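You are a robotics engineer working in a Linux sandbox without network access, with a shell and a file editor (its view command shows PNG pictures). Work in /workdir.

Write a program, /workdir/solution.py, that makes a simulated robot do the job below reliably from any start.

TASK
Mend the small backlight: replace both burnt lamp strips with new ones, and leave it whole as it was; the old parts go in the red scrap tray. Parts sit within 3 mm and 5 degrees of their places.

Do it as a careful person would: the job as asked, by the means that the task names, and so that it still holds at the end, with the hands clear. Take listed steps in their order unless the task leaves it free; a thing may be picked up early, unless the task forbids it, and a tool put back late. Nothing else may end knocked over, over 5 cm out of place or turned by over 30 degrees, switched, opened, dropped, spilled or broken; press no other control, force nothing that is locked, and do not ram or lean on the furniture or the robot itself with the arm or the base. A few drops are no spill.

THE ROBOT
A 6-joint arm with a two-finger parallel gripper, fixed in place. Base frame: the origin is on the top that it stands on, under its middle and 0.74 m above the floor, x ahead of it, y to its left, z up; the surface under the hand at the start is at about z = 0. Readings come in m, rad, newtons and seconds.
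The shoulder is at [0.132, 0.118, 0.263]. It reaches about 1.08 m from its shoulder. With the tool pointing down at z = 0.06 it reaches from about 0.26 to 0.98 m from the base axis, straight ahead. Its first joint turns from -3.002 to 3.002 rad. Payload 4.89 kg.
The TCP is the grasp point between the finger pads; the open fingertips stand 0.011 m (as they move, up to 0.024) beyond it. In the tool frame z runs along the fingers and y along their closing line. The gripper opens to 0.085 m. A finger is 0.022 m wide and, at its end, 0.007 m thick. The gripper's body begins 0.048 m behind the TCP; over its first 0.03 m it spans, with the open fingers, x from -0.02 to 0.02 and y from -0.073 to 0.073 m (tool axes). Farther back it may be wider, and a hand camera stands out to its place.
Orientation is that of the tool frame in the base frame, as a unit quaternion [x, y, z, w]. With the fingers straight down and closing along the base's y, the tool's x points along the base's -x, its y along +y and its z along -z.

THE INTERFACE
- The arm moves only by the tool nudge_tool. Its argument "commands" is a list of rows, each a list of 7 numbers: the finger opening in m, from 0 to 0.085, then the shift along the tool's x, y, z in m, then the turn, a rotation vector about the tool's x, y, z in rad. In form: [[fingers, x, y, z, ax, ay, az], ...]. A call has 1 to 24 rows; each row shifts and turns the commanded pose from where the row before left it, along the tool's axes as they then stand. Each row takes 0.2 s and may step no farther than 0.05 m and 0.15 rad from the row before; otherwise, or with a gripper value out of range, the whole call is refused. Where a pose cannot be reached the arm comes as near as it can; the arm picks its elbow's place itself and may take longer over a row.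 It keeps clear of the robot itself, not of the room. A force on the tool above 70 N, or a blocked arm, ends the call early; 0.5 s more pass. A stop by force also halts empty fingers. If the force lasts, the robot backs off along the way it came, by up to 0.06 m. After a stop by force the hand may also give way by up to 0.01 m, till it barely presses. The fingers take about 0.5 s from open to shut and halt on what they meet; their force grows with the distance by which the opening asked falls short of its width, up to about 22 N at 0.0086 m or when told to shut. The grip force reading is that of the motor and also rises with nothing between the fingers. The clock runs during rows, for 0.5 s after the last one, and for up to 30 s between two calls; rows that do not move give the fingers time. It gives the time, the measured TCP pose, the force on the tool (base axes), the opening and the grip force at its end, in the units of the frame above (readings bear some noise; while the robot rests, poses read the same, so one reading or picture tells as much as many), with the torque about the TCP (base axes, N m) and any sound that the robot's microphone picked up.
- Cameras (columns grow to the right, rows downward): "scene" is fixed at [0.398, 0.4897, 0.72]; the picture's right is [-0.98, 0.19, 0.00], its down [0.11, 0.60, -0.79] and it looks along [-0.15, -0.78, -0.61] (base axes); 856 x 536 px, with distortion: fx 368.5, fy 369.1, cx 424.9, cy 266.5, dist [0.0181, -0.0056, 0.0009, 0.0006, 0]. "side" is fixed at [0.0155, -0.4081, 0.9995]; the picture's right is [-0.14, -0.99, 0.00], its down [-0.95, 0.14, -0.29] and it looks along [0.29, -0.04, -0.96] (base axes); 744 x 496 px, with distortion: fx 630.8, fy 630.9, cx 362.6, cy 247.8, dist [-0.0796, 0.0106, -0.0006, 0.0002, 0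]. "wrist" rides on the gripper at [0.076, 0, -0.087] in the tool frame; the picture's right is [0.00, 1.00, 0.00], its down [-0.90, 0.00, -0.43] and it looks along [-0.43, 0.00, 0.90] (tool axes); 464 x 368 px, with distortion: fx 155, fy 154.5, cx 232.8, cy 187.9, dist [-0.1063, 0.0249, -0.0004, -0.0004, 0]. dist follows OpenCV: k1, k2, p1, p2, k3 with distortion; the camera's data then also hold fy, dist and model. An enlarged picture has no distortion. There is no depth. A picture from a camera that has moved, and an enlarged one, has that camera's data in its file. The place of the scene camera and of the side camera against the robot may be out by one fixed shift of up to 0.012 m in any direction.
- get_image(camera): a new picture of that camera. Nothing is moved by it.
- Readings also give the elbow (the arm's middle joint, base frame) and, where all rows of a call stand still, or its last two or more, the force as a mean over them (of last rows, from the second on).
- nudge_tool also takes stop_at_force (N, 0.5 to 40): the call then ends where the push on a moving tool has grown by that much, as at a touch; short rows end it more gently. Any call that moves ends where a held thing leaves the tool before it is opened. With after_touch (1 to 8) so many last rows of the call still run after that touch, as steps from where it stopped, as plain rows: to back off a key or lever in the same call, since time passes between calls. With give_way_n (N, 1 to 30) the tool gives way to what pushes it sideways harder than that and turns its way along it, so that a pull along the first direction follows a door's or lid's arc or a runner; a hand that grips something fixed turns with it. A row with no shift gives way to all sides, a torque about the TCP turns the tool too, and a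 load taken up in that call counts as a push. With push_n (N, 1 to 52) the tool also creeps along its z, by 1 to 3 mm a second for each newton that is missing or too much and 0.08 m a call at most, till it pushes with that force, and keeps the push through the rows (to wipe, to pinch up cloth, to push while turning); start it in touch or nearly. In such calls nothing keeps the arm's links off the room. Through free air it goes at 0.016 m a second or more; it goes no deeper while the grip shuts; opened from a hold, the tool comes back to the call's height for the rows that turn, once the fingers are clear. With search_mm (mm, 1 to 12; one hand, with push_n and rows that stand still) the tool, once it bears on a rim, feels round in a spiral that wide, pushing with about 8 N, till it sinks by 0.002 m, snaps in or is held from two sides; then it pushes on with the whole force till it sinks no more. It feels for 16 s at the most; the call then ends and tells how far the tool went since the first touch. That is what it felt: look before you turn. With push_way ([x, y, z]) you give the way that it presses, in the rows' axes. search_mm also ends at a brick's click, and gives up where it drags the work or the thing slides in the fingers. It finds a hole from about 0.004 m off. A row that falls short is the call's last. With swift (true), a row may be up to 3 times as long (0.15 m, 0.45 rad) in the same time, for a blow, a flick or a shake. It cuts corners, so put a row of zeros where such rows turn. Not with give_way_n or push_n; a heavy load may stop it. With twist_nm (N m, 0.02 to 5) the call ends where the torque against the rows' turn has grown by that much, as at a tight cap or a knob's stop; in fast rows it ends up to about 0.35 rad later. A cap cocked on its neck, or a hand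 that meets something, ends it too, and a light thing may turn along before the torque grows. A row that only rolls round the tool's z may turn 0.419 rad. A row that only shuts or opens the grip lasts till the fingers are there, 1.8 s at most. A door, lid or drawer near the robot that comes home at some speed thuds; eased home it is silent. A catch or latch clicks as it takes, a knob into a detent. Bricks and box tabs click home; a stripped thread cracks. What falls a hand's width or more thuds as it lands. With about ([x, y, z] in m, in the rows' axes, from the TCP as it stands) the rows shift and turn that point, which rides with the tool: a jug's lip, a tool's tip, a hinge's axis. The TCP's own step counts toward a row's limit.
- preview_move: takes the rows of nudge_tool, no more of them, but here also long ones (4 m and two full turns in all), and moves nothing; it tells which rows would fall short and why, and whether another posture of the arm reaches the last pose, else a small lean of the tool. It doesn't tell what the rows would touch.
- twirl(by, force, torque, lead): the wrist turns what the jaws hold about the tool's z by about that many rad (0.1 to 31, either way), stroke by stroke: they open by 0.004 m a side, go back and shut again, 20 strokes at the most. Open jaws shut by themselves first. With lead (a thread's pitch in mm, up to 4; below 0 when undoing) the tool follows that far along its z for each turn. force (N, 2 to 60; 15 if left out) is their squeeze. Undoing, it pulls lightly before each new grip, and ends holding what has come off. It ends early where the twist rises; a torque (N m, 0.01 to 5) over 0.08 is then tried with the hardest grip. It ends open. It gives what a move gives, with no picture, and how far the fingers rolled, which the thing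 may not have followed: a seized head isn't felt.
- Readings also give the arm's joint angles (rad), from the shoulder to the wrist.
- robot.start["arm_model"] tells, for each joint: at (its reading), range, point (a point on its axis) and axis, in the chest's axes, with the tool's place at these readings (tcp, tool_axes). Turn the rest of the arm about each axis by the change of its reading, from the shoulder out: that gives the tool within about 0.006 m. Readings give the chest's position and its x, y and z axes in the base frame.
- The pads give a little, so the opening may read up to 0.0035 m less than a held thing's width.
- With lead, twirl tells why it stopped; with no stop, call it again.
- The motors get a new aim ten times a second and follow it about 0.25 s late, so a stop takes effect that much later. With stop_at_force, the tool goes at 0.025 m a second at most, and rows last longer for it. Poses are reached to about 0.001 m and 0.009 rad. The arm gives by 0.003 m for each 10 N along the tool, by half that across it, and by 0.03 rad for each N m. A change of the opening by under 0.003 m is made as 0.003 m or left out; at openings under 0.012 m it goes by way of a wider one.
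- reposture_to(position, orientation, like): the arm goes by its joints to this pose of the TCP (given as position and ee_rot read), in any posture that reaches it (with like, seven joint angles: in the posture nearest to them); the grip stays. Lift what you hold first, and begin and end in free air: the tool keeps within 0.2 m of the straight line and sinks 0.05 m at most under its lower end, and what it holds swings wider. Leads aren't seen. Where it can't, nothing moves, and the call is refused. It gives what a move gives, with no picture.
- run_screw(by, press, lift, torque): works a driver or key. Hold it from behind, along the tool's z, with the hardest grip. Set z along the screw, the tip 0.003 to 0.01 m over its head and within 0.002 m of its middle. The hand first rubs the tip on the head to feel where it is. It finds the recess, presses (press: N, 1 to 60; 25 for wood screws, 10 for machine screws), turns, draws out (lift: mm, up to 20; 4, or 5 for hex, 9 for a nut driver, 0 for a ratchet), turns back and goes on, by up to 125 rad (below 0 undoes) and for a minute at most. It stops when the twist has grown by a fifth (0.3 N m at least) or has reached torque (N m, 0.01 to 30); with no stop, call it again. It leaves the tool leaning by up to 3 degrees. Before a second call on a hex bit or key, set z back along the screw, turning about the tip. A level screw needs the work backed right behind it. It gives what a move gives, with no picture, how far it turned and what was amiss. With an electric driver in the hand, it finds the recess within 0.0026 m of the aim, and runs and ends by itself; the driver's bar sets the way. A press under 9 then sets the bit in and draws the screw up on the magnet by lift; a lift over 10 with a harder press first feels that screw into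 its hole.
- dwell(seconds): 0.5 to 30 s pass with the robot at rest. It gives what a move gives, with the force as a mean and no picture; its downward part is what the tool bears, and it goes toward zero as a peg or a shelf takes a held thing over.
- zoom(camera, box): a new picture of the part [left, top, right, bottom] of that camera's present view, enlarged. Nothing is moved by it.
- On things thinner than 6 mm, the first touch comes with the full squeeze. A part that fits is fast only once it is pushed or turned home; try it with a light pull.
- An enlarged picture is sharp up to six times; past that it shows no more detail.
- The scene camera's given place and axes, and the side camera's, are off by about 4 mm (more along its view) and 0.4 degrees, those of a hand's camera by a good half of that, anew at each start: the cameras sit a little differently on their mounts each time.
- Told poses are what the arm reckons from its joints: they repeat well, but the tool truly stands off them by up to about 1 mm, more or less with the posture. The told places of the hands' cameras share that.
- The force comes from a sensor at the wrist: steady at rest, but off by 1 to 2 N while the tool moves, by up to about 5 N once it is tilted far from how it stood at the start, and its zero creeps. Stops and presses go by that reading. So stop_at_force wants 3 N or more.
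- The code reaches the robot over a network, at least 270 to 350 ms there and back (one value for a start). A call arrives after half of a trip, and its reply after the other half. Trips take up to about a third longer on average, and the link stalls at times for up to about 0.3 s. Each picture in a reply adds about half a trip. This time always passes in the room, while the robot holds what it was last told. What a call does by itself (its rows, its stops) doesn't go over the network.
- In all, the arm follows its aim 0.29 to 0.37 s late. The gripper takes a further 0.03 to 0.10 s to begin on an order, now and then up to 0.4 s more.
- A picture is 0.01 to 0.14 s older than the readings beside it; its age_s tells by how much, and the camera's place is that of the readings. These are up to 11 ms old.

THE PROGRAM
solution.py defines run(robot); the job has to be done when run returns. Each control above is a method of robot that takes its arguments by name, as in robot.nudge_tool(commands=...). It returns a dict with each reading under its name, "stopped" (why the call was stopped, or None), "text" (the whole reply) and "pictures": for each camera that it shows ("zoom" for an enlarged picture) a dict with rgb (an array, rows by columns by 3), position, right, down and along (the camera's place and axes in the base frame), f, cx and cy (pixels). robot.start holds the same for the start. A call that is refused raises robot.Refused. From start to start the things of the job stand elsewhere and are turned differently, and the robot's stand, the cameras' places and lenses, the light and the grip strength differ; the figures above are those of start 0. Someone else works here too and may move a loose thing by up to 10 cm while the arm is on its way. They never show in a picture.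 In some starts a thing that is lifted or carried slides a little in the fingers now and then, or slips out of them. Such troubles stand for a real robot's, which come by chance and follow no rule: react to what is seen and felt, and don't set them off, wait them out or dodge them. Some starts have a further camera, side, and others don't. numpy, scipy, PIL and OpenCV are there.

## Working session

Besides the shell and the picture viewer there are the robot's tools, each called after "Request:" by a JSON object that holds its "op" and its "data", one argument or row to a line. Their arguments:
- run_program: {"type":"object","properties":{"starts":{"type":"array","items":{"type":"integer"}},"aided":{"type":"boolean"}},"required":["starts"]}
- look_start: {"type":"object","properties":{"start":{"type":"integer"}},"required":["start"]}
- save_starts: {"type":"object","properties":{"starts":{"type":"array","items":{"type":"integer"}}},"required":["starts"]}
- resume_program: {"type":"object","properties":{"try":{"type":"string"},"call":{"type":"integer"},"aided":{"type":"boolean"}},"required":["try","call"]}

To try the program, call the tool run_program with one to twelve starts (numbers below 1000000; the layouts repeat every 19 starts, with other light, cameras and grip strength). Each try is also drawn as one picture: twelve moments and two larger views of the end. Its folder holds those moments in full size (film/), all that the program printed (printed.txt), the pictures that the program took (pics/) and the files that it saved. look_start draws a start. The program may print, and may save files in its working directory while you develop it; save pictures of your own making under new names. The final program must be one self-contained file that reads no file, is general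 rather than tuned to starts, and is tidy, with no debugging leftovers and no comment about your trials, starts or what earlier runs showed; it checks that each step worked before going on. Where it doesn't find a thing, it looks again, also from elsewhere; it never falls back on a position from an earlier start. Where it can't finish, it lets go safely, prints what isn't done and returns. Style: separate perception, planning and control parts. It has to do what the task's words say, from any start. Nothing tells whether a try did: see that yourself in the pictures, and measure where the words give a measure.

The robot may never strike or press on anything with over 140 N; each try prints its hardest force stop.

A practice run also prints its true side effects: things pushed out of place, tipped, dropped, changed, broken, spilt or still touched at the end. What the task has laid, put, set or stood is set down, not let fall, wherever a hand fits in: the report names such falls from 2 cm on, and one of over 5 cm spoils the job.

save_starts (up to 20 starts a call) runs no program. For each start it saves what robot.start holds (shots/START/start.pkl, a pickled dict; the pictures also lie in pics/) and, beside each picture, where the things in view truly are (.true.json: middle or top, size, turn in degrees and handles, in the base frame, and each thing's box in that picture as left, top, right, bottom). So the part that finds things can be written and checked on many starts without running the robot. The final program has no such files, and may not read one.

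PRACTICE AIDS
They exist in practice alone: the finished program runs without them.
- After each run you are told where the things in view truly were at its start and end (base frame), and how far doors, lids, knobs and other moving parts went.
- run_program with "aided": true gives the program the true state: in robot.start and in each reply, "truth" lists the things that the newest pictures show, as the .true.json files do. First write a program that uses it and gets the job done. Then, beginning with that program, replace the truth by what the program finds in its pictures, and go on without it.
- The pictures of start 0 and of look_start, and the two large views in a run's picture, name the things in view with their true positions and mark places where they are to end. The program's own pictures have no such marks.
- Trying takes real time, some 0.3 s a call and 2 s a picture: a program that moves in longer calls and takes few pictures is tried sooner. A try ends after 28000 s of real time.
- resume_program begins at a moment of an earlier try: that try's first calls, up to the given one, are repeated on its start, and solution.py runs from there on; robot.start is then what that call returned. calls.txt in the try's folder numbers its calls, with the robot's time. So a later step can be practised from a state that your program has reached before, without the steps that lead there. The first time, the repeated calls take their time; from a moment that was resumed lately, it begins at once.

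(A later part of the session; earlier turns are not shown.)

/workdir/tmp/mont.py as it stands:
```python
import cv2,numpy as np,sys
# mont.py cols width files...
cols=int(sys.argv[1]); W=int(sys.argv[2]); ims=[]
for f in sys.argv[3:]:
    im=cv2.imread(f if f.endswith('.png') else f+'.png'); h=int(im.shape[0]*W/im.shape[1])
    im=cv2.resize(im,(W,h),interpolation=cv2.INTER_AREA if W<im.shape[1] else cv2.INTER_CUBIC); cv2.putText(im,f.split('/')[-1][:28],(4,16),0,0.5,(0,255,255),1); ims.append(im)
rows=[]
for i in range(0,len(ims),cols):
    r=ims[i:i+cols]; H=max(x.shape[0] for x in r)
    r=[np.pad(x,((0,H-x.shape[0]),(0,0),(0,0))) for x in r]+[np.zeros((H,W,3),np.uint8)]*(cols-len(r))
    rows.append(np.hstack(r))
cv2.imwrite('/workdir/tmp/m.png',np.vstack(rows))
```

```bash
cd /workdir/runs/010_start18; cat log.txt | cut -c1-420 | sed "s/{'mean force': //; s/stop=None//; s/the force on the tool changed.*//; s/chest pos.*//; s/gf=[0-9.]* //" | grep -v TEXT ; python3 ../../tmp/mont.py 4 464 hand0 hand0s hand1 hand1s lean0 lean1 lean2 lean3
```

```text
         t=2.0 p=[ 0.3001 -0.3997  0.2502] err=[0.1 0.3 0.2] F=[0.6, 0.3, 0.0] w=0.0299  {}
settle   t=3.4 p=[ 0.3003 -0.3996  0.2501] err=[0.3 0.4 0.1] F=[0.5, 0.3, -0.1] w=0.0299  {}
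settle   t=4.7 p=[ 0.3004 -0.4007  0.2502] err=[ 0.4 -0.7  0.2] F=[0.5, 0.2, 0.0] w=0.0299  {}
settle   t=6.1 p=[ 0.2991 -0.3999  0.2489] err=[-0.9  0.1 -1.1] F=[0.5, -0.4, 0.1] w=0.0299  {}
         t=10.9 p=[ 0.301  -0.3997  0.2512] err=[1.  0.3 1.2] F=[-0.1, 0.1, -0.5] w=0.0299  {}
settle   t=12.3 p=[ 0.3    -0.3998  0.2499] err=[ 0.   0.2 -0.1] F=[0.4, 0.2, 0.0] w=0.0299  {}
settle   t=13.6 p=[ 0.3    -0.4011  0.25  ] err=[ 0.  -1.1  0. ] F=[0.5, -0.2, 0.0] w=0.0299  {}
settle   t=15.0 p=[ 0.3    -0.3999  0.25  ] err=[0.  0.1 0. ] F=[0.1, -0.1, -0.2] w=0.0299  {}
         t=19.8 p=[ 0.2355 -0.3697  0.0874] err=[-0.5  0.3 -0.6] F=[0.1, -0.2, 0.2] w=0.0259  {}
settle   t=21.2 p=[ 0.2365 -0.3694  0.0875] err=[ 0.5  0.6 -0.5] F=[0.1, -0.3, 0.2] w=0.0259  {}
settle   t=22.5 p=[ 0.2356 -0.3707  0.0885] err=[-0.4 -0.7  0.5] F=[0.3, 0.0, 0.3] w=0.0259  {}
settle   t=23.9 p=[ 0.2363 -0.3695  0.0884] err=[0.3 0.5 0.4] F=[0.4, -0.2, 0.3] w=0.0259  {}
         t=25.6 p=[ 0.2365 -0.37    0.0473] err=[ 0.5  0.  -0.7] F=[0.0, -0.2, 0.3] w=0.0259  [0.17, -0.39, 0.22]}
         t=27.4 p=[ 0.2365 -0.3696  0.0477] err=[ 0.5  0.4 -0.3] F=[0.4, -0.2, 0.2] w=0.013  [0.21, 0.11, 0.67]}
pull     t=30.0 p=[ 0.2365 -0.3697  0.0677] err=[ 0.5  0.3 -0.3] F=[0.1, 0.1, -0.7] w=0.013  [0.05, 0.03, -0.45], 'heard': 'pop'}
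settle   t=31.3 p=[ 0.2355 -0.3705  0.0632] err=[-0.5 -0.5  0.2] F=[0.3, 0.3, 0.2] w=0.013  {}
settle   t=32.7 p=[ 0.2365 -0.3697  0.0629] err=[ 0.5  0.3 -0.1] F=[0.2, -0.1, 0.0] w=0.013  {}
settle   t=34.0 p=[ 0.2354 -0.37    0.0629] err=[-0.6  0.  -0.1] F=[0.1, -0.1, 0.0] w=0.013  {}
touch    t=35.6 p=[ 0.2361 -0.3695  0.0558] err=[ 0.1  0.5 12.8] F=[0.7, 0.2, 0.0] w=0.013 stop=stopped in row 2: 
push     t=37.3 p=[ 0.2361 -0.3694  0.0554] err=[0.  0.1 0.6] F=[0.2, 0.2, 1.3] w=0.013  [0.36, 0.43, 1.5]}
push     t=39.1 p=[ 0.2357 -0.3694  0.0548] err=[-0.4  0.1  1. ] F=[0.7, 0.3, 2.3] w=0.013  [0.3, 0.24, 2.1]}
push     t=40.8 p=[ 0.2359 -0.3694  0.0538] err=[-0.2  0.1  1. ] F=[0.5, 0.7, 3.5] w=0.013  [0.21, 0.54, 3.61]}
push     t=42.6 p=[ 0.2359 -0.3695  0.0535] err=[-0.2  0.   1.7] F=[0.0, 0.9, 5.3] w=0.013  [0.15, 0.98, 5.24]}
push     t=44.3 p=[ 0.2359 -0.3695  0.0531] err=[-0.2  0.   2.3] F=[-0.2, 1.5, 7.4] w=0.013  [0.08, 1.5, 7.55]}
push     t=46.1 p=[ 0.236  -0.3695  0.0526] err=[-0.1  0.   2.8] F=[0.2, 1.0, 6.9] w=0.013  [0.14, 1.16, 7.01]}
push     t=47.8 p=[ 0.236  -0.3695  0.0522] err=[-0.1  0.   3.4] F=[0.2, 1.4, 8.6] w=0.013  [0.08, 1.4, 8.32]}
push     t=49.6 p=[ 0.2361 -0.3695  0.0515] err=[0.  0.  3.7] F=[-0.2, 1.8, 10.1] w=0.013  [-0.04, 1.81, 10.35]}
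push     t=51.4 p=[ 0.2361 -0.3695  0.0513] err=[0.  0.  4.5] F=[-0.1, 2.1, 11.4] w=0.013  [-0.07, 2.05, 11.17]}
in [('space', [0.235, -0.37, 0.033], -89.0, 2), ('space', [0.236, -0.47, 0.03], -90.0, 0), ('space', [0.236, -0.57, 0.03], -90.0, 0), ('space', [0.236, -0.67, 0.03], -90.0, 0), ('burnt', [0.292, -0.37, 0.025], -90.0, 0)]
relax    t=53.4 p=[ 0.2361 -0.3696  0.0513] err=[ 0.  -0.1  3.3] F=[0.1, 1.6, 9.1] w=0.013  [-0.02, 1.59, 9.39]}
open     t=55.6 p=[ 0.2361 -0.3695  0.0514] err=[0.  0.  3.4] F=[0.3, 0.0, -0.1] w=0.0256  [0.21, -0.12, 0.23]}
shut     t=57.3 p=[ 0.2361 -0.3697  0.0516] err=[ 0.  -0.2  3.6] F=[0.7, -0.7, 0.8] w=0.013  [0.34, -0.47, 0.38]}
pull     t=59.9 p=[ 0.2359 -0.3694  0.0677] err=[-0.2  0.1 -0.3] F=[0.3, -0.2, -0.3] w=0.013  [0.19, -0.22, -0.41]}
settle   t=61.2 p=[ 0.2372 -0.3703  0.0635] err=[ 0.2 -0.3  0.5] F=[-0.1, -0.2, -0.2] w=0.013  {}
settle   t=62.6 p=[ 0.2372 -0.3706  0.0628] err=[ 0.2 -0.6 -0.2] F=[0.2, 0.3, 0.3] w=0.013  {}
settle   t=64.0 p=[ 0.236  -0.3694  0.0625] err=[-1.   0.6 -0.5] F=[0.4, 0.0, 0.1] w=0.013  {}
OFFSET 0.001 0
touch    t=65.6 p=[ 0.2361 -0.3699  0.0536] err=[-0.9  0.1 10.6] F=[0.7, 0.0, 0.4] w=0.013 stop=stopped in row 2: 
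search   t=71.3 p=[ 0.2375 -0.3695  0.0509] err=[ 1.4  0.4 -2.7] F=[0.0, 0.5, 0.6] w=0.013 stop=stopped in row 5: it sank and bears again, or is held from two sides; the commanded pose is now the measured one [-0.3, 0.53, 7.0], 'the tool went since the first touch': [0.0012, 0.0005, -0.0012], 'stopped in row 5': 'it sank and bears again, or is held from two sides; the commanded pose is now the 
in [('space', [0.241, -0.37, 0.034], -87.0, 22), ('space', [0.236, -0.47, 0.03], -90.0, 0), ('space', [0.236, -0.57, 0.03], -90.0, 0), ('space', [0.236, -0.67, 0.03], -90.0, 0), ('burnt', [0.292, -0.37, 0.025], -90.0, 0)]
open     t=73.5 p=[ 0.2375 -0.3696  0.051 ] err=[ 0.  -0.1  0.1] F=[-0.1, 0.1, 0.1] w=0.0256  [-0.06, 0.07, 0.39]}
settle   t=74.9 p=[ 0.2355 -0.3699  0.0477] err=[-0.5  0.1 -0.3] F=[0.2, -0.1, 0.5] w=0.0256  {}
settle   t=76.2 p=[ 0.2364 -0.3695  0.0478] err=[ 0.4  0.5 -0.2] F=[-0.2, 0.0, 0.1] w=0.0256  {}
settle   t=77.6 p=[ 0.2358 -0.3707  0.0488] err=[-0.2 -0.7  0.8] F=[-0.3, 0.1, -0.1] w=0.0256  {}
shut     t=79.4 p=[ 0.2358 -0.3707  0.0487] err=[-0.2 -0.7  0.7] F=[0.0, -0.4, -0.2] w=0.0133  [-0.13, 0.05, -0.12]}
pull     t=81.9 p=[ 0.236  -0.3706  0.0682] err=[ 0.  -0.6  0.2] F=[0.5, 0.2, -0.6] w=0.0133  [0.16, 0.16, -0.47]}
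settle   t=83.3 p=[ 0.2365 -0.3687  0.0632] err=[0.5 0.3 0.2] F=[-0.1, 0.3, 0.3] w=0.0133  {}
settle   t=84.6 p=[ 0.2355 -0.3687  0.0633] err=[-0.5  0.3  0.3] F=[0.3, -0.1, 0.1] w=0.0133  {}
settle   t=86.0 p=[ 0.2357 -0.3699  0.0631] err=[-0.3 -0.9  0.1] F=[0.4, 0.0, 0.0] w=0.0133  {}
OFFSET 0 0.001
touch    t=87.9 p=[ 0.2354 -0.3691  0.0464] err=[-0.6 -0.1  3.4] F=[0.2, -0.8, 1.1] w=0.013 stop=stopped in row 2: 
search   t=96.7 p=[ 0.2286 -0.3683  0.0463] err=[-6.8  0.8 -0.1] F=[1.0, 0.1, 1.3] w=0.013 stop=stopped in row 5: it sank and bears again, or is held from two sides; the commanded pose is now the measured one [0.2, 0.26, 8.52], 'the tool went since the first touch': [-0.0072, 0.0005, -0.0001], 'stopped in row 5': 'it sank and bears again, or is held from two sides; the commanded pose is now the
in [('space', [0.243, -0.369, 0.032], -85.0, 58), ('space', [0.236, -0.47, 0.03], -90.0, 0), ('space', [0.236, -0.57, 0.03], -90.0, 0), ('space', [0.236, -0.67, 0.03], -90.0, 0), ('burnt', [0.292, -0.37, 0.025], -90.0, 0)]
open     t=98.9 p=[ 0.2286 -0.3683  0.0463] err=[0. 0. 0.] F=[0.3, -0.3, 0.0] w=0.0256  [0.62, -0.18, 0.24]}
settle   t=100.3 p=[ 0.2354 -0.37    0.0483] err=[-0.6  0.   0.3] F=[-0.1, 0.3, -0.1] w=0.0256  {}
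settle   t=101.7 p=[ 0.2364 -0.3698  0.0472] err=[ 0.4  0.2 -0.8] F=[0.1, -0.2, -0.5] w=0.0256  {}
settle   t=103.0 p=[ 0.2356 -0.3698  0.0482] err=[-0.4  0.2  0.2] F=[0.1, 0.1, 0.0] w=0.0256  {}
shut     t=104.8 p=[ 0.2357 -0.3701  0.0486] err=[-0.3 -0.1  0.6] F=[-2.2, 1.2, 0.9] w=0.013  [-1.49, 0.75, 0.57]}
pull     t=107.3 p=[ 0.2356 -0.3701  0.0679] err=[-0.4 -0.1 -0.1] F=[0.6, 0.0, -0.4] w=0.013  [0.29, 0.05, -0.39]}
settle   t=108.7 p=[ 0.2377 -0.3698  0.0637] err=[0.1 0.2 0.7] F=[0.2, -0.1, 0.1] w=0.013  {}
settle   t=110.1 p=[ 0.2378 -0.371   0.0624] err=[ 0.2 -1.  -0.6] F=[0.1, 0.6, 0.2] w=0.013  {}
settle   t=111.4 p=[ 0.2379 -0.3696  0.0631] err=[0.3 0.4 0.1] F=[0.6, 0.3, 0.1] w=0.013  {}
OFFSET 0.0016 0
touch    t=113.2 p=[ 0.2374 -0.3697  0.0498] err=[-0.2  0.3  6.8] F=[0.0, 0.1, -0.1] w=0.013 stop=stopped in row 2: 
search   t=123.2 p=[ 0.2309 -0.3635  0.046 ] err=[-6.5  6.2 -3.8] F=[-0.8, -0.1, 1.7] w=0.013 stop=stopped in row 5: it sank and bears again, or is held from two sides; the commanded pose is now the measured one [-0.22, 0.23, 7.97], 'the tool went since the first touch': [-0.0064, 0.0066, -0.0003], 'stopped in row 5': 'it sank and bears again, or is held from two sides; the commanded pose is no
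in [('space', [0.245, -0.363, 0.032], -83.0, 70), ('space', [0.236, -0.47, 0.03], -90.0, 0), ('space', [0.236, -0.57, 0.03], -90.0, 0), ('space', [0.236, -0.67, 0.03], -90.0, 0), ('burnt', [0.292, -0.37, 0.025], -90.0, 0)]
open     t=125.5 p=[ 0.2309 -0.3635  0.046 ] err=[0. 0. 0.] F=[0.0, 0.1, -0.2] w=0.0263  [0.0, 0.13, 0.14]}
settle   t=126.8 p=[ 0.2357 -0.3699  0.0477] err=[-0.3  0.1 -0.3] F=[-0.2, 0.5, 0.1] w=0.0263  {}
settle   t=128.2 p=[ 0.2357 -0.3699  0.0476] err=[-0.3  0.1 -0.4] F=[0.0, 0.6, -0.1] w=0.0263  {}
settle   t=129.5 p=[ 0.2366 -0.37    0.0485] err=[0.6 0.  0.5] F=[-0.1, 0.1, -0.4] w=0.0263  {}
shut     t=131.3 p=[ 0.2365 -0.37    0.0484] err=[0.5 0.  0.4] F=[-0.2, 0.3, -0.4] w=0.013  [-0.16, 0.28, -0.29]}
pull     t=133.8 p=[ 0.2367 -0.3701  0.0682] err=[ 0.7 -0.1  0.2] F=[0.2, 0.2, -0.2] w=0.013  [0.16, 0.12, -0.33]}
settle   t=135.2 p=[ 0.2354 -0.369   0.0627] err=[-0.6 -0.6 -0.3] F=[0.7, 0.3, 0.5] w=0.013  {}
settle   t=136.6 p=[ 0.2361 -0.3677  0.0628] err=[ 0.1  0.7 -0.2] F=[0.2, -0.2, 0.1] w=0.013  {}
settle   t=137.9 p=[ 0.2366 -0.3689  0.0633] err=[ 0.6 -0.5  0.3] F=[-0.1, 0.1, 0.0] w=0.013  {}
OFFSET 0 0.0016
touch    t=139.8 p=[ 0.2364 -0.3686  0.0478] err=[ 0.4 -0.2  4.8] F=[-0.2, 0.6, 2.1] w=0.013 stop=stopped in row 2: 
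search   t=157.4 p=[ 0.2406 -0.3632  0.0461] err=[ 4.2  5.4 -1.7] F=[-6.1, 7.5, 9.7] w=0.013  [-0.85, 0.07, 8.13], 'the tool went since the first touch': [0.0041, 0.0054, -0.0014]}
in [('space', [0.249, -0.363, 0.029], -87.0, 89), ('space', [0.236, -0.47, 0.03], -90.0, 0), ('space', [0.236, -0.57, 0.03], -90.0, 0), ('space', [0.236, -0.67, 0.03], -90.0, 0), ('burnt', [0.292, -0.37, 0.025], -90.0, 0)]
open     t=160.1 p=[ 0.2405 -0.3635  0.0462] err=[-0.1 -0.3  0.1] F=[-0.4, 0.2, -0.1] w=0.0263  [-0.28, 0.25, 0.39]}
settle   t=161.4 p=[ 0.2382 -0.3714  0.0463] err=[ 2.2 -1.4 -1.7] F=[0.2, 0.7, -0.1] w=0.0263  {}
settle   t=162.8 p=[ 0.2357 -0.3699  0.0483] err=[-0.3  0.1  0.3] F=[0.7, 0.1, -0.3] w=0.0263  {}
settle   t=164.2 p=[ 0.2358 -0.3701  0.0483] err=[-0.2 -0.1  0.3] F=[0.8, 0.3, -0.2] w=0.0263  {}
shut     t=165.9 p=[ 0.235  -0.3695  0.0477] err=[-1.   0.5 -0.3] F=[-2.3, 1.9, 2.1] w=0.0133  [-2.15, 1.68, 1.74]}
pull     t=168.5 p=[ 0.2361 -0.3697  0.0674] err=[ 0.1  0.3 -0.6] F=[0.1, 0.2, -0.2] w=0.0133  [0.09, 0.26, -0.29]}
settle   t=169.8 p=[ 0.2385 -0.3705  0.063 ] err=[ 0.  -0.5  0. ] F=[-0.2, 0.1, 0.0] w=0.0133  {}
settle   t=171.2 p=[ 0.2383 -0.3697  0.0631] err=[-0.2  0.3  0.1] F=[0.2, 0.4, 0.3] w=0.0133  {}
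settle   t=172.5 p=[ 0.2383 -0.3695  0.063 ] err=[-0.2  0.5  0. ] F=[-0.2, -0.2, 0.0] w=0.0133  {}
OFFSET 0.0025 0
touch    t=174.3 p=[ 0.2382 -0.37    0.0506] err=[-0.3  0.   7.6] F=[0.1, 0.3, -0.1] w=0.013 stop=stopped in row 2: 
search   t=184.4 p=[ 0.231  -0.3629  0.0463] err=[-7.2  7.1 -4.3] F=[-0.7, -4.3, 6.8] w=0.013  [-1.21, 0.01, 8.27], 'the tool went since the first touch': [-0.007, 0.0075, -0.0032], 'heard': 'pop'}
in [('space', [0.244, -0.363, 0.031], -44.0, 61), ('space', [0.236, -0.47, 0.03], -90.0, 0), ('space', [0.236, -0.57, 0.03], -90.0, 0), ('space', [0.236, -0.67, 0.03], -90.0, 0), ('burnt', [0.292, -0.37, 0.025], -91.0, 0)]
open     t=187.1 p=[ 0.2311 -0.3624  0.0463] err=[0.1 0.5 0. ] F=[0.4, -0.3, -0.2] w=0.0263  [0.32, -0.16, 0.01], 'heard': 'snap'}
settle   t=188.5 p=[ 0.2363 -0.3677  0.0449] err=[ 0.3  2.3 -3.1] F=[-0.2, 0.2, 0.5] w=0.0263  {}
settle   t=189.8 p=[ 0.2356 -0.3701  0.0482] err=[-0.4 -0.1  0.2] F=[0.5, 0.1, 0.3] w=0.0263  {}
settle   t=191.2 p=[ 0.2365 -0.3699  0.0481] err=[0.5 0.1 0.1] F=[0.4, 0.0, -0.2] w=0.0263  {}
shut     t=192.9 p=[ 0.2358 -0.37    0.0482] err=[-0.2  0.   0.2] F=[-1.5, 0.7, 1.8] w=0.0133  [-1.04, 0.46, 1.39]}
pull     t=195.5 p=[ 0.2362 -0.3703  0.0675] err=[ 0.2 -0.3 -0.5] F=[0.0, 0.2, -0.3] w=0.0133  [0.21, 0.06, -0.42]}
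settle   t=196.9 p=[ 0.2364 -0.3722  0.0636] err=[0.4 0.3 0.6] F=[0.2, 0.0, 0.3] w=0.013  {}
settle   t=198.2 p=[ 0.2354 -0.3724  0.0624] err=[-0.6  0.1 -0.6] F=[0.4, -0.1, 0.3] w=0.013  {}
settle   t=199.6 p=[ 0.2366 -0.3731  0.0634] err=[ 0.6 -0.6  0.4] F=[0.3, 0.4, 0.1] w=0.013  {}
OFFSET 0 -0.0025
touch    t=201.4 p=[ 0.236  -0.3732  0.0478] err=[ 0.  -0.7  4.8] F=[-0.1, 0.0, 0.6] w=0.013 stop=stopped in row 2: 
search   t=219.2 p=[ 0.2297 -0.3721  0.046 ] err=[-6.3  1.1 -1.8] F=[4.3, -2.4, 8.1] w=0.013  [0.32, -0.04, 8.29], 'the tool went since the first touch': [-0.0061, 0.0013, -0.0004]}
in [('space', [0.243, -0.373, 0.03], 76.0, 88), ('space', [0.236, -0.47, 0.03], -90.0, 0), ('space', [0.236, -0.57, 0.03], -90.0, 0), ('space', [0.236, -0.67, 0.03], -90.0, 0), ('burnt', [0.291, -0.37, 0.025], -90.0, 0)]
open     t=222.3 p=[ 0.2294 -0.3719  0.0463] err=[-0.3  0.2  0.3] F=[0.5, 0.0, 0.1] w=0.0263  [0.29, -0.12, 0.39]}
settle   t=223.7 p=[ 0.2348 -0.3687  0.0452] err=[-1.2  1.3 -2.8] F=[-0.1, 0.1, 0.2] w=0.0263  {}
settle   t=225.0 p=[ 0.2361 -0.3697  0.0479] err=[ 0.1  0.3 -0.1] F=[0.0, 0.1, 0.0] w=0.0263  {}
settle   t=226.4 p=[ 0.2361 -0.3697  0.0479] err=[ 0.1  0.3 -0.1] F=[0.0, 0.2, -0.3] w=0.0263  {}
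shut     t=228.3 p=[ 0.2362 -0.371   0.0479] err=[ 0.2 -1.  -0.1] F=[0.1, 0.4, 0.1] w=0.013  [-0.06, 0.35, 0.04]}
open     t=230.1 p=[ 0.2362 -0.371   0.0479] err=[ 0.2 -1.  -0.1] F=[-0.1, 0.3, -0.1] w=0.0263  [-0.04, 0.43, 0.06]}
         t=232.0 p=[ 0.2363 -0.3703  0.0898] err=[ 0.3 -0.3 -0.2] F=[0.2, -0.1, -0.4] w=0.0263  [-0.02, 0.24, -0.35]}
G [[-0.8829  0.     -0.4695  0.2405]
 [ 0.      1.      0.     -0.37  ]
 [ 0.4695  0.     -0.8829  0.0507]
 [ 0.      0.      0.      1.    ]]
         t=234.0 p=[ 0.2403 -0.3698  0.0906] err=[-0.161   0.2    -0.0783] F=[-1.8, 1.3, -1.0] w=0.0263  {}
settle   t=235.3 p=[ 0.2402 -0.3698  0.0904] err=[-0.261   0.2    -0.2783] F=[-1.5, 1.7, -0.3] w=0.0263  {}
settle   t=236.7 p=[ 0.2403 -0.3699  0.0904] err=[-0.161   0.1    -0.2783] F=[-1.6, 1.5, -0.8] w=0.0263  {}
settle   t=238.0 p=[ 0.2404 -0.3708  0.0915] err=[-0.061  -0.8     0.8217] F=[-1.4, 1.9, -0.4] w=0.0263  {}
down     t=241.0 p=[ 0.2403 -0.3705  0.0516] err=[-0.161  -0.5     0.9217] F=[-1.5, 1.8, 0.1] w=0.0263  [-1.4, 1.58, 0.01]}
         t=242.7 p=[ 0.2403 -0.3705  0.0516] err=[-0.161  -0.5     0.9217] F=[-1.4, 1.6, 0.1] w=0.013  [-1.41, 1.35, 0.01]}
pull     t=245.6 p=[ 0.2403 -0.3707  0.0711] err=[-0.161  -0.7     0.4217] F=[-1.2, 1.7, -0.9] w=0.013  [-1.36, 1.62, -0.87]}
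         t=247.4 p=[ 0.2404 -0.3708  0.0911] err=[-0.061  -0.8     0.4217] F=[-1.3, 1.5, -1.1] w=0.013  [-1.44, 1.71, -0.77]}
         t=250.9 p=[ 0.1827 -0.2536  0.0775] err=[-0.5305  0.2633 -0.1783] F=[0.6, -0.3, 1.1] w=0.013  {}
settle   t=252.2 p=[ 0.1838 -0.2537  0.0775] err=[ 0.5695  0.1633 -0.1783] F=[0.2, 0.5, 1.5] w=0.013  {}
settle   t=253.6 p=[ 0.1829 -0.2537  0.0773] err=[-0.3305  0.1633 -0.3783] F=[0.0, 0.3, 1.2] w=0.013  {}
settle   t=254.9 p=[ 0.1829 -0.2547  0.0786] err=[-0.3305 -0.8367  0.9217] F=[0.1, 0.4, 1.3] w=0.013  {}
park     t=257.9 p=[ 0.1827 -0.2544  0.0485] err=[-0.5305 -0.5367  5.8217] F=[0.4, 0.3, 2.6] w=0.013 stop=stopped in row 2: 
         t=259.6 p=[ 0.1827 -0.2544  0.0486] err=[0.  0.  0.1] F=[-0.1, 0.5, 1.8] w=0.0259  [0.09, 0.63, 1.81]}
         t=261.4 p=[ 0.1831 -0.2546  0.088 ] err=[ 0.4 -0.2 -0.5] F=[0.4, 0.6, 1.0] w=0.0259  [0.15, 0.75, 1.32]}
< truncated lines 133-143 >
...w=0.013  {}
touch    t=281.8 p=[ 0.2399 -0.3702  0.05  ] err=[-0.561  -0.2     4.3217] F=[-1.5, 1.2, 1.2] w=0.013 stop=stopped in row 2: 
search   t=299.4 p=[ 0.2342 -0.3701  0.0491] err=[-5.7  0.1 -0.9] F=[-1.2, -3.8, 8.0] w=0.013  [-2.0, 1.23, 7.62], 'the tool went since the first touch': [-0.0059, -0.0002, -0.0007]}
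open     t=301.6 p=[ 0.2342 -0.3701  0.0491] err=[0. 0. 0.] F=[-1.0, 1.5, -0.8] w=0.0256  [-1.32, 1.15, -0.37]}
         t=303.3 p=[ 0.233  -0.3685  0.0867] err=[-1.2  1.6 -2.4] F=[-1.5, 1.6, -0.6] w=0.0256  [-1.57, 1.76, -0.56]}
in [('space', [0.238, -0.371, 0.029], 90.0, 90), ('space', [0.236, -0.47, 0.03], -90.0, 0), ('space', [0.236, -0.57, 0.03], -90.0, 0), ('space', [0.236, -0.67, 0.03], -90.0, 0), ('burnt', [0.291, -0.37, 0.025], -90.0, 0)]
         t=305.8 p=[ 0.2364 -0.3695  0.0878] err=[ 0.4  0.5 -0.2] F=[0.3, 0.2, 0.1] w=0.0256  {}
settle   t=307.1 p=[ 0.2364 -0.3708  0.0876] err=[ 0.4 -0.8 -0.4] F=[0.1, 0.0, -0.1] w=0.0256  {}
settle   t=308.5 p=[ 0.2352 -0.3698  0.0889] err=[-0.8  0.2  0.9] F=[0.3, 0.1, -0.3] w=0.0256  {}
settle   t=309.8 p=[ 0.2364 -0.3697  0.0876] err=[ 0.4  0.3 -0.4] F=[-0.1, -0.3, -0.1] w=0.0256  {}
         t=311.6 p=[ 0.2362 -0.3696  0.0477] err=[ 0.2  0.4 -0.3] F=[-0.1, -0.1, 0.1] w=0.0256  [0.08, -0.44, 0.23]}
         t=313.3 p=[ 0.2362 -0.3696  0.0478] err=[ 0.2  0.4 -0.2] F=[0.4, -0.2, 0.4] w=0.013  [-0.03, -0.18, 0.35]}
pull     t=315.9 p=[ 0.2361 -0.3696  0.0677] err=[ 0.1  0.4 -0.3] F=[0.0, -0.1, 0.1] w=0.013  [0.02, -0.1, -0.04]}
         t=317.6 p=[ 0.2362 -0.3693  0.0894] err=[ 0.2  0.7 -0.6] F=[-0.2, -0.2, -0.4] w=0.013  [0.07, 0.06, -0.26]}
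         t=319.2 p=[ 0.236  -0.4203  0.0698] err=[ 0.  -0.3 -0.2] F=[0.1, 0.1, 0.3] w=0.013  {}
settle   t=320.6 p=[ 0.2361 -0.4201  0.0698] err=[ 0.1 -0.1 -0.2] F=[0.4, 0.1, -0.1] w=0.013  {}
settle   t=321.9 p=[ 0.2361 -0.4201  0.0698] err=[ 0.1 -0.1 -0.2] F=[0.1, -0.2, 0.4] w=0.013  {}
settle   t=323.3 p=[ 0.2361 -0.4203  0.0708] err=[ 0.1 -0.3  0.8] F=[0.0, 0.4, -0.1] w=0.013  {}
stand    t=325.9 p=[ 0.236  -0.4198  0.037 ] err=[0.  0.2 7. ] F=[0.0, 0.0, 1.3] w=0.013 stop=stopped in row 3: 
         t=327.6 p=[ 0.2361 -0.4198  0.0369] err=[ 0.1  0.  -0.1] F=[0.1, 0.1, 0.4] w=0.0263  [-0.16, 0.01, 0.73]}
         t=329.6 p=[ 0.2359 -0.4196  0.0897] err=[-0.1  0.2 -0.3] F=[-0.1, 0.3, -0.2] w=0.0263  [-0.12, 0.16, 0.04]}
         t=331.4 p=[ 0.2918 -0.3702  0.0888] err=[-0.2 -0.2  0.3] F=[0.1, -0.3, -0.2] w=0.0302  {}
settle   t=332.7 p=[ 0.2918 -0.3703  0.0888] err=[-0.2 -0.3  0.3] F=[-0.1, -0.5, 0.0] w=0.0302  {}
settle   t=334.1 p=[ 0.2929 -0.3703  0.0879] err=[ 0.9 -0.3 -0.6] F=[-0.5, -0.1, 0.4] w=0.0302  {}
settle   t=335.4 p=[ 0.2915 -0.3693  0.0888] err=[-0.5  0.7  0.3] F=[-0.6, 0.1, 0.0] w=0.0302  {}
         t=337.2 p=[ 0.2917 -0.3694  0.0488] err=[-0.3  0.6  0.3] F=[0.0, -0.2, 0.9] w=0.0302  [0.08, -0.32, 0.42]}
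shut     t=338.9 p=[ 0.2916 -0.369   0.0489] err=[-0.4  1.   0.4] F=[-0.5, 2.2, 0.4] w=0.018  [-0.32, 1.58, 1.38]}
pull     t=341.5 p=[ 0.2918 -0.3696  0.0684] err=[-0.2  0.4 -0.1] F=[0.0, 0.0, -0.7] w=0.018  [0.04, -0.04, -0.25], 'heard': 'pop'}
settle   t=342.8 p=[ 0.2917 -0.3696  0.0641] err=[-0.3  0.4  0.6] F=[0.0, 0.0, -0.1] w=0.018  {}
settle   t=344.2 p=[ 0.2919 -0.3707  0.063 ] err=[-0.1 -0.7 -0.5] F=[0.1, -0.3, 0.3] w=0.018  {}
settle   t=345.5 p=[ 0.2919 -0.3696  0.0639] err=[-0.1  0.4  0.4] F=[0.4, -0.3, -0.3] w=0.018  {}
OFFSET 0 0
touch    t=347.4 p=[ 0.2919 -0.3694  0.0491] err=[-0.1  0.6  5.6] F=[-0.1, 0.5, -3.8] w=0.018 stop=stopped in row 2: 
search   t=361.4 p=[ 0.2915 -0.3692  0.0488] err=[-0.4  0.2 -0.3] F=[0.3, 1.3, 0.5] w=0.018 stop=stopped in row 5: it sank and bears again, or is held from two sides; the commanded pose is now the measured one [-0.3, 0.94, 9.2], 'the tool went since the first touch': [-0.0003, 0.0002, -0.0005], 'stopped in row 5': 'it sank and bears again, or is held from two sides; the commanded pose is now th
in [('space', [0.237, -0.42, 0.02], 90.0, 90), ('space', [0.235, -0.47, 0.03], -90.0, 0), ('space', [0.236, -0.57, 0.03], -90.0, 0), ('space', [0.236, -0.67, 0.03], -90.0, 0), ('burnt', [0.291, -0.37, 0.025], -90.0, 0)]
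open     t=363.6 p=[ 0.2915 -0.3692  0.0487] err=[ 0.   0.  -0.1] F=[0.1, 0.1, -0.1] w=0.0299  [0.14, 0.34, 0.12]}
settle   t=365.0 p=[ 0.2915 -0.37    0.0485] err=[-0.5  0.   0. ] F=[0.3, 0.3, 0.4] w=0.0299  {}
settle   t=366.4 p=[ 0.2927 -0.3702  0.0485] err=[ 0.7 -0.2  0. ] F=[-0.2, 0.3, 0.0] w=0.0299  {}
settle   t=367.7 p=[ 0.2918 -0.37    0.0484] err=[-0.2  0.  -0.1] F=[0.1, 0.3, 0.5] w=0.0299  {}
shut     t=369.5 p=[ 0.2919 -0.3694  0.0481] err=[-0.1  0.6 -0.4] F=[0.2, 2.8, 0.3] w=0.018  [-0.02, 2.38, 0.71]}
pull     t=372.0 p=[ 0.2917 -0.3699  0.0682] err=[-0.3  0.1 -0.3] F=[-0.1, 0.5, -0.6] w=0.018  [-0.11, 0.43, -0.5], 'heard': 'pop'}
settle   t=373.4 p=[ 0.293  -0.3696  0.0636] err=[0.  0.4 0.1] F=[0.1, -0.1, 0.0] w=0.018  {}
settle   t=374.7 p=[ 0.2931 -0.3704  0.0626] err=[ 0.1 -0.4 -0.9] F=[0.0, -0.3, -0.2] w=0.018  {}
settle   t=376.1 p=[ 0.2929 -0.3697  0.0637] err=[-0.1  0.3  0.2] F=[0.0, -0.2, -0.2] w=0.018  {}
OFFSET 0.001 0
touch    t=377.9 p=[ 0.2921 -0.3698  0.0523] err=[-0.9  0.2  8.8] F=[-0.1, 0.1, 0.3] w=0.018 stop=stopped in row 2: 
search   t=381.1 p=[ 0.2918 -0.3693  0.048 ] err=[-0.3  0.5 -4.3] F=[0.3, 0.0, 1.5] w=0.018 stop=stopped in row 5: it sank and bears again, or is held from two sides; the commanded pose is now the measured one [-2.26, 1.67, 8.94], 'the tool went since the first touch': [-0.0006, 0.0004, -0.004], 'heard': 'snap', 'stopped in row 5': 'it sank and bears again, or is held from two sides; the comman
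in [('space', [0.237, -0.42, 0.02], 90.0, 90), ('space', [0.235, -0.47, 0.03], -90.0, 0), ('space', [0.236, -0.57, 0.03], -90.0, 0), ('space', [0.236, -0.67, 0.03], -90.0, 0), ('burnt', [0.291, -0.37, 0.025], -90.0, 0)]
open     t=383.3 p=[ 0.2918 -0.3693  0.048 ] err=[0. 0. 0.] F=[-0.1, 0.0, 0.3] w=0.0299  [-0.13, 0.11, 0.59]}
settle   t=384.7 p=[ 0.292  -0.3704  0.048 ] err=[ 0.  -0.4 -0.5] F=[-0.1, 0.0, 0.8] w=0.0299  {}
settle   t=386.0 p=[ 0.2919 -0.37    0.049 ] err=[-0.1  0.   0.5] F=[0.5, 0.2, 0.4] w=0.0299  {}
settle   t=387.4 p=[ 0.292  -0.3699  0.0489] err=[0.  0.1 0.4] F=[0.0, 0.2, 0.1] w=0.0299  {}
shut     t=389.1 p=[ 0.2918 -0.3694  0.0487] err=[-0.2  0.6  0.2] F=[-0.2, 0.0, -0.1] w=0.018  [-0.07, 0.47, 0.19], 'heard': 'pop'}
pull     t=391.7 p=[ 0.2921 -0.3697  0.0684] err=[ 0.1  0.3 -0.1] F=[0.0, 0.2, -0.6] w=0.018  [-0.08, 0.08, -0.53]}
settle   t=393.1 p=[ 0.2918 -0.3686  0.0632] err=[-0.2  0.4 -0.3] F=[0.0, -0.3, 0.0] w=0.018  {}
settle   t=394.4 p=[ 0.2917 -0.3692  0.0637] err=[-0.3 -0.2  0.2] F=[0.0, -0.2, -0.2] w=0.018  {}
settle   t=395.8 p=[ 0.2931 -0.3692  0.0635] err=[ 1.1 -0.2  0. ] F=[-0.1, -0.5, -0.4] w=0.018  {}
OFFSET 0 0.001
touch    t=397.5 p=[ 0.2925 -0.3696  0.0524] err=[ 0.5 -0.6  8.9] F=[0.4, 1.0, -1.0] w=0.018 stop=stopped in row 2: 
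search   t=404.8 p=[ 0.2914 -0.3692  0.0498] err=[-1.1  0.4 -2.6] F=[1.3, 1.2, 3.1] w=0.018 stop=stopped in row 5: it sank and bears again, or is held from two sides; the commanded pose is now the measured one [-0.65, 1.56, 8.0], 'the tool went since the first touch': [-0.0009, 0.0001, 0.0003], 'stopped in row 5': 'it sank and bears again, or is held from two sides; the commanded pose is now th
in [('space', [0.238, -0.42, 0.02], 90.0, 90), ('space', [0.235, -0.47, 0.03], -90.0, 0), ('space', [0.236, -0.57, 0.03], -90.0, 0), ('space', [0.236, -0.67, 0.03], -90.0, 0), ('burnt', [0.291, -0.37, 0.026], -90.0, 1)]
open     t=407.0 p=[ 0.2914 -0.3692  0.0498] err=[0. 0. 0.] F=[0.0, 0.0, 0.0] w=0.0299  [0.0, -0.01, -0.03]}
settle   t=408.4 p=[ 0.2917 -0.3702  0.0486] err=[-0.3 -0.2  0.1] F=[-0.4, 0.3, -0.2] w=0.0299  {}
settle   t=409.7 p=[ 0.2929 -0.3702  0.0485] err=[ 0.9 -0.2  0. ] F=[-0.3, -0.1, 0.1] w=0.0299  {}
settle   t=411.1 p=[ 0.2916 -0.3692  0.0483] err=[-0.4  0.8 -0.2] F=[-0.2, -0.1, 0.2] w=0.0299  {}
shut     t=412.8 p=[ 0.2917 -0.3692  0.0484] err=[-0.3  0.8 -0.1] F=[0.1, -0.1, 0.4] w=0.018  [-0.08, -0.11, 0.45]}
pull     t=415.4 p=[ 0.2915 -0.3696  0.0678] err=[-0.5  0.4 -0.7] F=[0.1, -0.2, -0.3] w=0.018  [0.14, 0.14, -0.51]}
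settle   t=416.7 p=[ 0.2938 -0.3695  0.0636] err=[0.2 0.5 0.1] F=[-0.4, 0.1, 0.0] w=0.018  {}
settle   t=418.1 p=[ 0.2937 -0.3704  0.0634] err=[ 0.1 -0.4 -0.1] F=[0.1, 0.6, -0.1] w=0.018  {}
settle   t=419.4 p=[ 0.2937 -0.3706  0.0634] err=[ 0.1 -0.6 -0.1] F=[0.0, 0.3, 0.5] w=0.018  {}
OFFSET 0.0016 0
touch    t=421.3 p=[ 0.2925 -0.3694  0.0512] err=[-1.1  0.6  7.7] F=[-0.2, 0.4, -0.4] w=0.018 stop=stopped in row 2: 
search   t=429.1 p=[ 0.2919 -0.3691  0.0475] err=[-0.6  0.3 -3.7] F=[0.3, 0.3, 1.4] w=0.018 stop=stopped in row 5: it sank and bears again, or is held from two sides; the commanded pose is now the measured one [-1.24, 1.29, 8.19], 'the tool went since the first touch': [-0.0006, 0.0005, -0.0011], 'heard': 'snap', 'stopped in row 5': 'it sank and bears again, or is held from two sides; the comma
in [('space', [0.238, -0.42, 0.02], 90.0, 90), ('space', [0.236, -0.47, 0.03], -90.0, 0), ('space', [0.236, -0.57, 0.03], -90.0, 0), ('space', [0.236, -0.67, 0.03], -90.0, 0), ('burnt', [0.291, -0.37, 0.025], -90.0, 0)]
open     t=431.4 p=[ 0.2919 -0.3691  0.0474] err=[ 0.   0.  -0.1] F=[0.0, 0.0, 0.3] w=0.0299  [0.09, 0.04, 0.47]}
settle   t=432.7 p=[ 0.2921 -0.3699  0.0482] err=[ 0.1  0.1 -0.3] F=[-0.3, -0.2, 0.3] w=0.0299  {}
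settle   t=434.1 p=[ 0.2921 -0.3699  0.0481] err=[ 0.1  0.1 -0.4] F=[-0.2, -0.2, -0.2] w=0.0299  {}
settle   t=435.4 p=[ 0.2922 -0.3704  0.0488] err=[ 0.2 -0.4  0.3] F=[0.0, -0.1, 0.0] w=0.0299  {}
shut     t=437.2 p=[ 0.292  -0.3693  0.0489] err=[0.  0.7 0.4] F=[-0.4, 2.7, 0.4] w=0.018  [-0.29, 2.05, 0.56]}
pull     t=439.7 p=[ 0.292  -0.3705  0.0685] err=[ 0.  -0.5  0. ] F=[0.0, 0.3, -0.4] w=0.018  [-0.09, 0.1, -0.34], 'heard': 'pop'}
settle   t=441.1 p=[ 0.2915 -0.3684  0.0641] err=[-0.5  0.   0.6] F=[0.0, -0.3, 0.4] w=0.018  {}
settle   t=442.4 p=[ 0.2928 -0.3681  0.0629] err=[ 0.8  0.3 -0.6] F=[-0.3, -0.3, 0.3] w=0.018  {}
settle   t=443.8 p=[ 0.2918 -0.3682  0.064 ] err=[-0.2  0.2  0.5] F=[0.1, 0.2, 0.1] w=0.018  {}
OFFSET 0 0.0016
touch    t=445.6 p=[ 0.292  -0.3688  0.0487] err=[ 0.  -0.4  5.2] F=[-0.7, -1.1, -2.2] w=0.018 stop=stopped in row 2: 
search   t=451.2 p=[ 0.292  -0.3689  0.0486] err=[ 0.  -0.1 -0.1] F=[0.2, 0.4, 1.2] w=0.018 stop=stopped in row 5: it sank and bears again, or is held from two sides; the commanded pose is now the measured one [0.58, 0.4, 8.51], 'the tool went since the first touch': [0.0, -0.0001, -0.0001], 'stopped in row 5': 'it sank and bears again, or is held from two sides; the commanded pose is now the m
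in [('space', [0.238, -0.42, 0.02], 90.0, 90), ('space', [0.235, -0.47, 0.03], -90.0, 0), ('space', [0.236, -0.57, 0.03], -90.0, 0), ('space', [0.236, -0.67, 0.03], -90.0, 0), ('burnt', [0.291, -0.369, 0.025], -90.0, 0)]
open     t=453.5 p=[ 0.292  -0.3688  0.0486] err=[0.  0.1 0. ] F=[-0.2, 0.3, 0.3] w=0.0299  [-0.06, 0.2, 0.23]}
settle   t=454.8 p=[ 0.2921 -0.3698  0.0486] err=[0.1 0.2 0.1] F=[0.0, 0.1, 0.0] w=0.0299  {}
settle   t=456.2 p=[ 0.292  -0.37    0.0487] err=[0.  0.  0.2] F=[0.0, 0.3, 0.4] w=0.0299  {}
settle   t=457.6 p=[ 0.2921 -0.3697  0.0485] err=[0.1 0.3 0. ] F=[-0.3, 0.0, 0.3] w=0.0299  {}
shut     t=459.4 p=[ 0.2921 -0.3694  0.0484] err=[ 0.1  0.6 -0.1] F=[-0.7, 3.2, 0.8] w=0.018  [-0.52, 2.32, 0.8], 'heard': 'pop'}
pull     t=461.9 p=[ 0.292  -0.3706  0.068 ] err=[ 0.  -0.6 -0.5] F=[-0.2, -0.1, -0.6] w=0.018  [-0.21, 0.03, -0.44]}
settle   t=463.3 p=[ 0.2942 -0.3693  0.0635] err=[-0.3  0.7  0. ] F=[-0.1, 0.1, 0.4] w=0.018  {}
settle   t=464.7 p=[ 0.2943 -0.3701  0.0634] err=[-0.2 -0.1 -0.1] F=[-0.1, 0.0, 0.1] w=0.018  {}
OFFSET 0.0025 0
touch    t=466.3 p=[ 0.2949 -0.3703  0.0548] err=[ 0.4 -0.3 11.3] F=[0.1, 0.3, 0.8] w=0.018 stop=stopped in row 2: 
search   t=470.3 p=[ 0.2924 -0.369   0.0482] err=[-2.5  1.3 -6.6] F=[-0.3, 0.0, 1.3] w=0.018 stop=stopped in row 5: it sank and bears again, or is held from two sides; the commanded pose is now the measured one [-1.5, 1.24, 8.98], 'the tool went since the first touch': [-0.0026, 0.0012, -0.0065], 'heard': 'snap', 'stopped in row 5': 'it sank and bears again, or is held from two sides; the comma
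in [('space', [0.238, -0.42, 0.02], 90.0, 90), ('space', [0.235, -0.47, 0.03], -90.0, 0), ('space', [0.236, -0.57, 0.03], -90.0, 0), ('space', [0.236, -0.67, 0.03], -90.0, 0), ('burnt', [0.291, -0.37, 0.025], -90.0, 0)]
open     t=472.6 p=[ 0.2924 -0.369   0.0482] err=[0. 0. 0.] F=[0.0, 0.1, 0.3] w=0.0299  [-0.11, 0.26, 0.29]}
settle   t=473.9 p=[ 0.2924 -0.3701  0.0483] err=[ 0.4 -0.1 -0.2] F=[0.2, 0.2, 0.2] w=0.0299  {}
settle   t=475.3 p=[ 0.2912 -0.3701  0.0481] err=[-0.8 -0.1 -0.4] F=[-0.2, -0.1, 0.5] w=0.0299  {}
settle   t=476.6 p=[ 0.2925 -0.3699  0.0491] err=[0.5 0.1 0.6] F=[-0.2, 0.1, 0.1] w=0.0299  {}
shut     t=478.4 p=[ 0.2924 -0.3695  0.049 ] err=[0.4 0.5 0.5] F=[-0.4, 2.5, 0.2] w=0.018  [-0.29, 1.86, 0.21], 'heard': 'pop'}
pull     t=481.1 p=[ 0.2925 -0.37    0.0687] err=[0.5 0.  0.2] F=[-0.1, 0.0, -0.3] w=0.018  [-0.28, 0.21, -0.45]}
settle   t=482.5 p=[ 0.2919 -0.3725  0.0635] err=[-0.1  0.   0. ] F=[-0.2, 0.3, 0.2] w=0.018  {}
settle   t=483.9 p=[ 0.292  -0.3723  0.0635] err=[0.  0.2 0. ] F=[-0.1, 0.0, 0.2] w=0.018  {}
settle   t=485.2 p=[ 0.292  -0.3725  0.0635] err=[0. 0. 0.] F=[0.1, -0.1, 0.1] w=0.018  {}
OFFSET 0 -0.0025
touch    t=486.8 p=[ 0.2917 -0.3725  0.0553] err=[-0.3  0.  11.8] F=[0.2, 0.2, 1.0] w=0.018 stop=stopped in row 2: 
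search   t=492.3 p=[ 0.292  -0.3694  0.0487] err=[ 0.3  3.1 -6.6] F=[0.4, -0.9, 1.2] w=0.018 stop=stopped in row 5: it sank and bears again, or is held from two sides; the commanded pose is now the measured one [0.29, 1.06, 8.8], 'the tool went since the first touch': [0.0003, 0.0033, -0.0065], 'heard': 'snap', 'stopped in row 5': 'it sank and bears again, or is held from two sides; the command
in [('space', [0.237, -0.42, 0.02], 90.0, 90), ('space', [0.235, -0.47, 0.03], -90.0, 0), ('space', [0.236, -0.57, 0.03], -90.0, 0), ('space', [0.236, -0.67, 0.03], -90.0, 0), ('burnt', [0.291, -0.37, 0.025], -90.0, 0)]
open     t=494.5 p=[ 0.2921 -0.3694  0.0487] err=[0.1 0.  0. ] F=[-0.1, -0.2, 0.4] w=0.0299  [-0.01, -0.37, 0.38]}
settle   t=495.9 p=[ 0.2924 -0.3701  0.0487] err=[ 0.4 -0.1  0.2] F=[-0.1, -0.4, 0.1] w=0.0299  {}
settle   t=497.2 p=[ 0.2913 -0.37    0.0486] err=[-0.7  0.   0.1] F=[0.0, 0.3, 0.2] w=0.0299  {}
settle   t=498.6 p=[ 0.2924 -0.3699  0.0476] err=[ 0.4  0.1 -0.9] F=[-0.3, 0.1, 0.3] w=0.0299  {}
shut     t=500.3 p=[ 0.2923 -0.3694  0.0475] err=[ 0.3  0.6 -1. ] F=[-0.4, 2.7, 0.4] w=0.018  [-0.3, 1.69, 0.45], 'heard': 'pop'}
open     t=502.1 p=[ 0.2924 -0.3698  0.0478] err=[ 0.4  0.2 -0.7] F=[-0.2, -0.1, 0.2] w=0.0299  [-0.26, 0.31, -0.08], 'heard': 'snap'}
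         t=504.1 p=[ 0.2923 -0.3698  0.0999] err=[ 0.3  0.2 -0.1] F=[-0.1, -0.1, -0.4] w=0.0299  [-0.21, 0.13, -0.37]}
```

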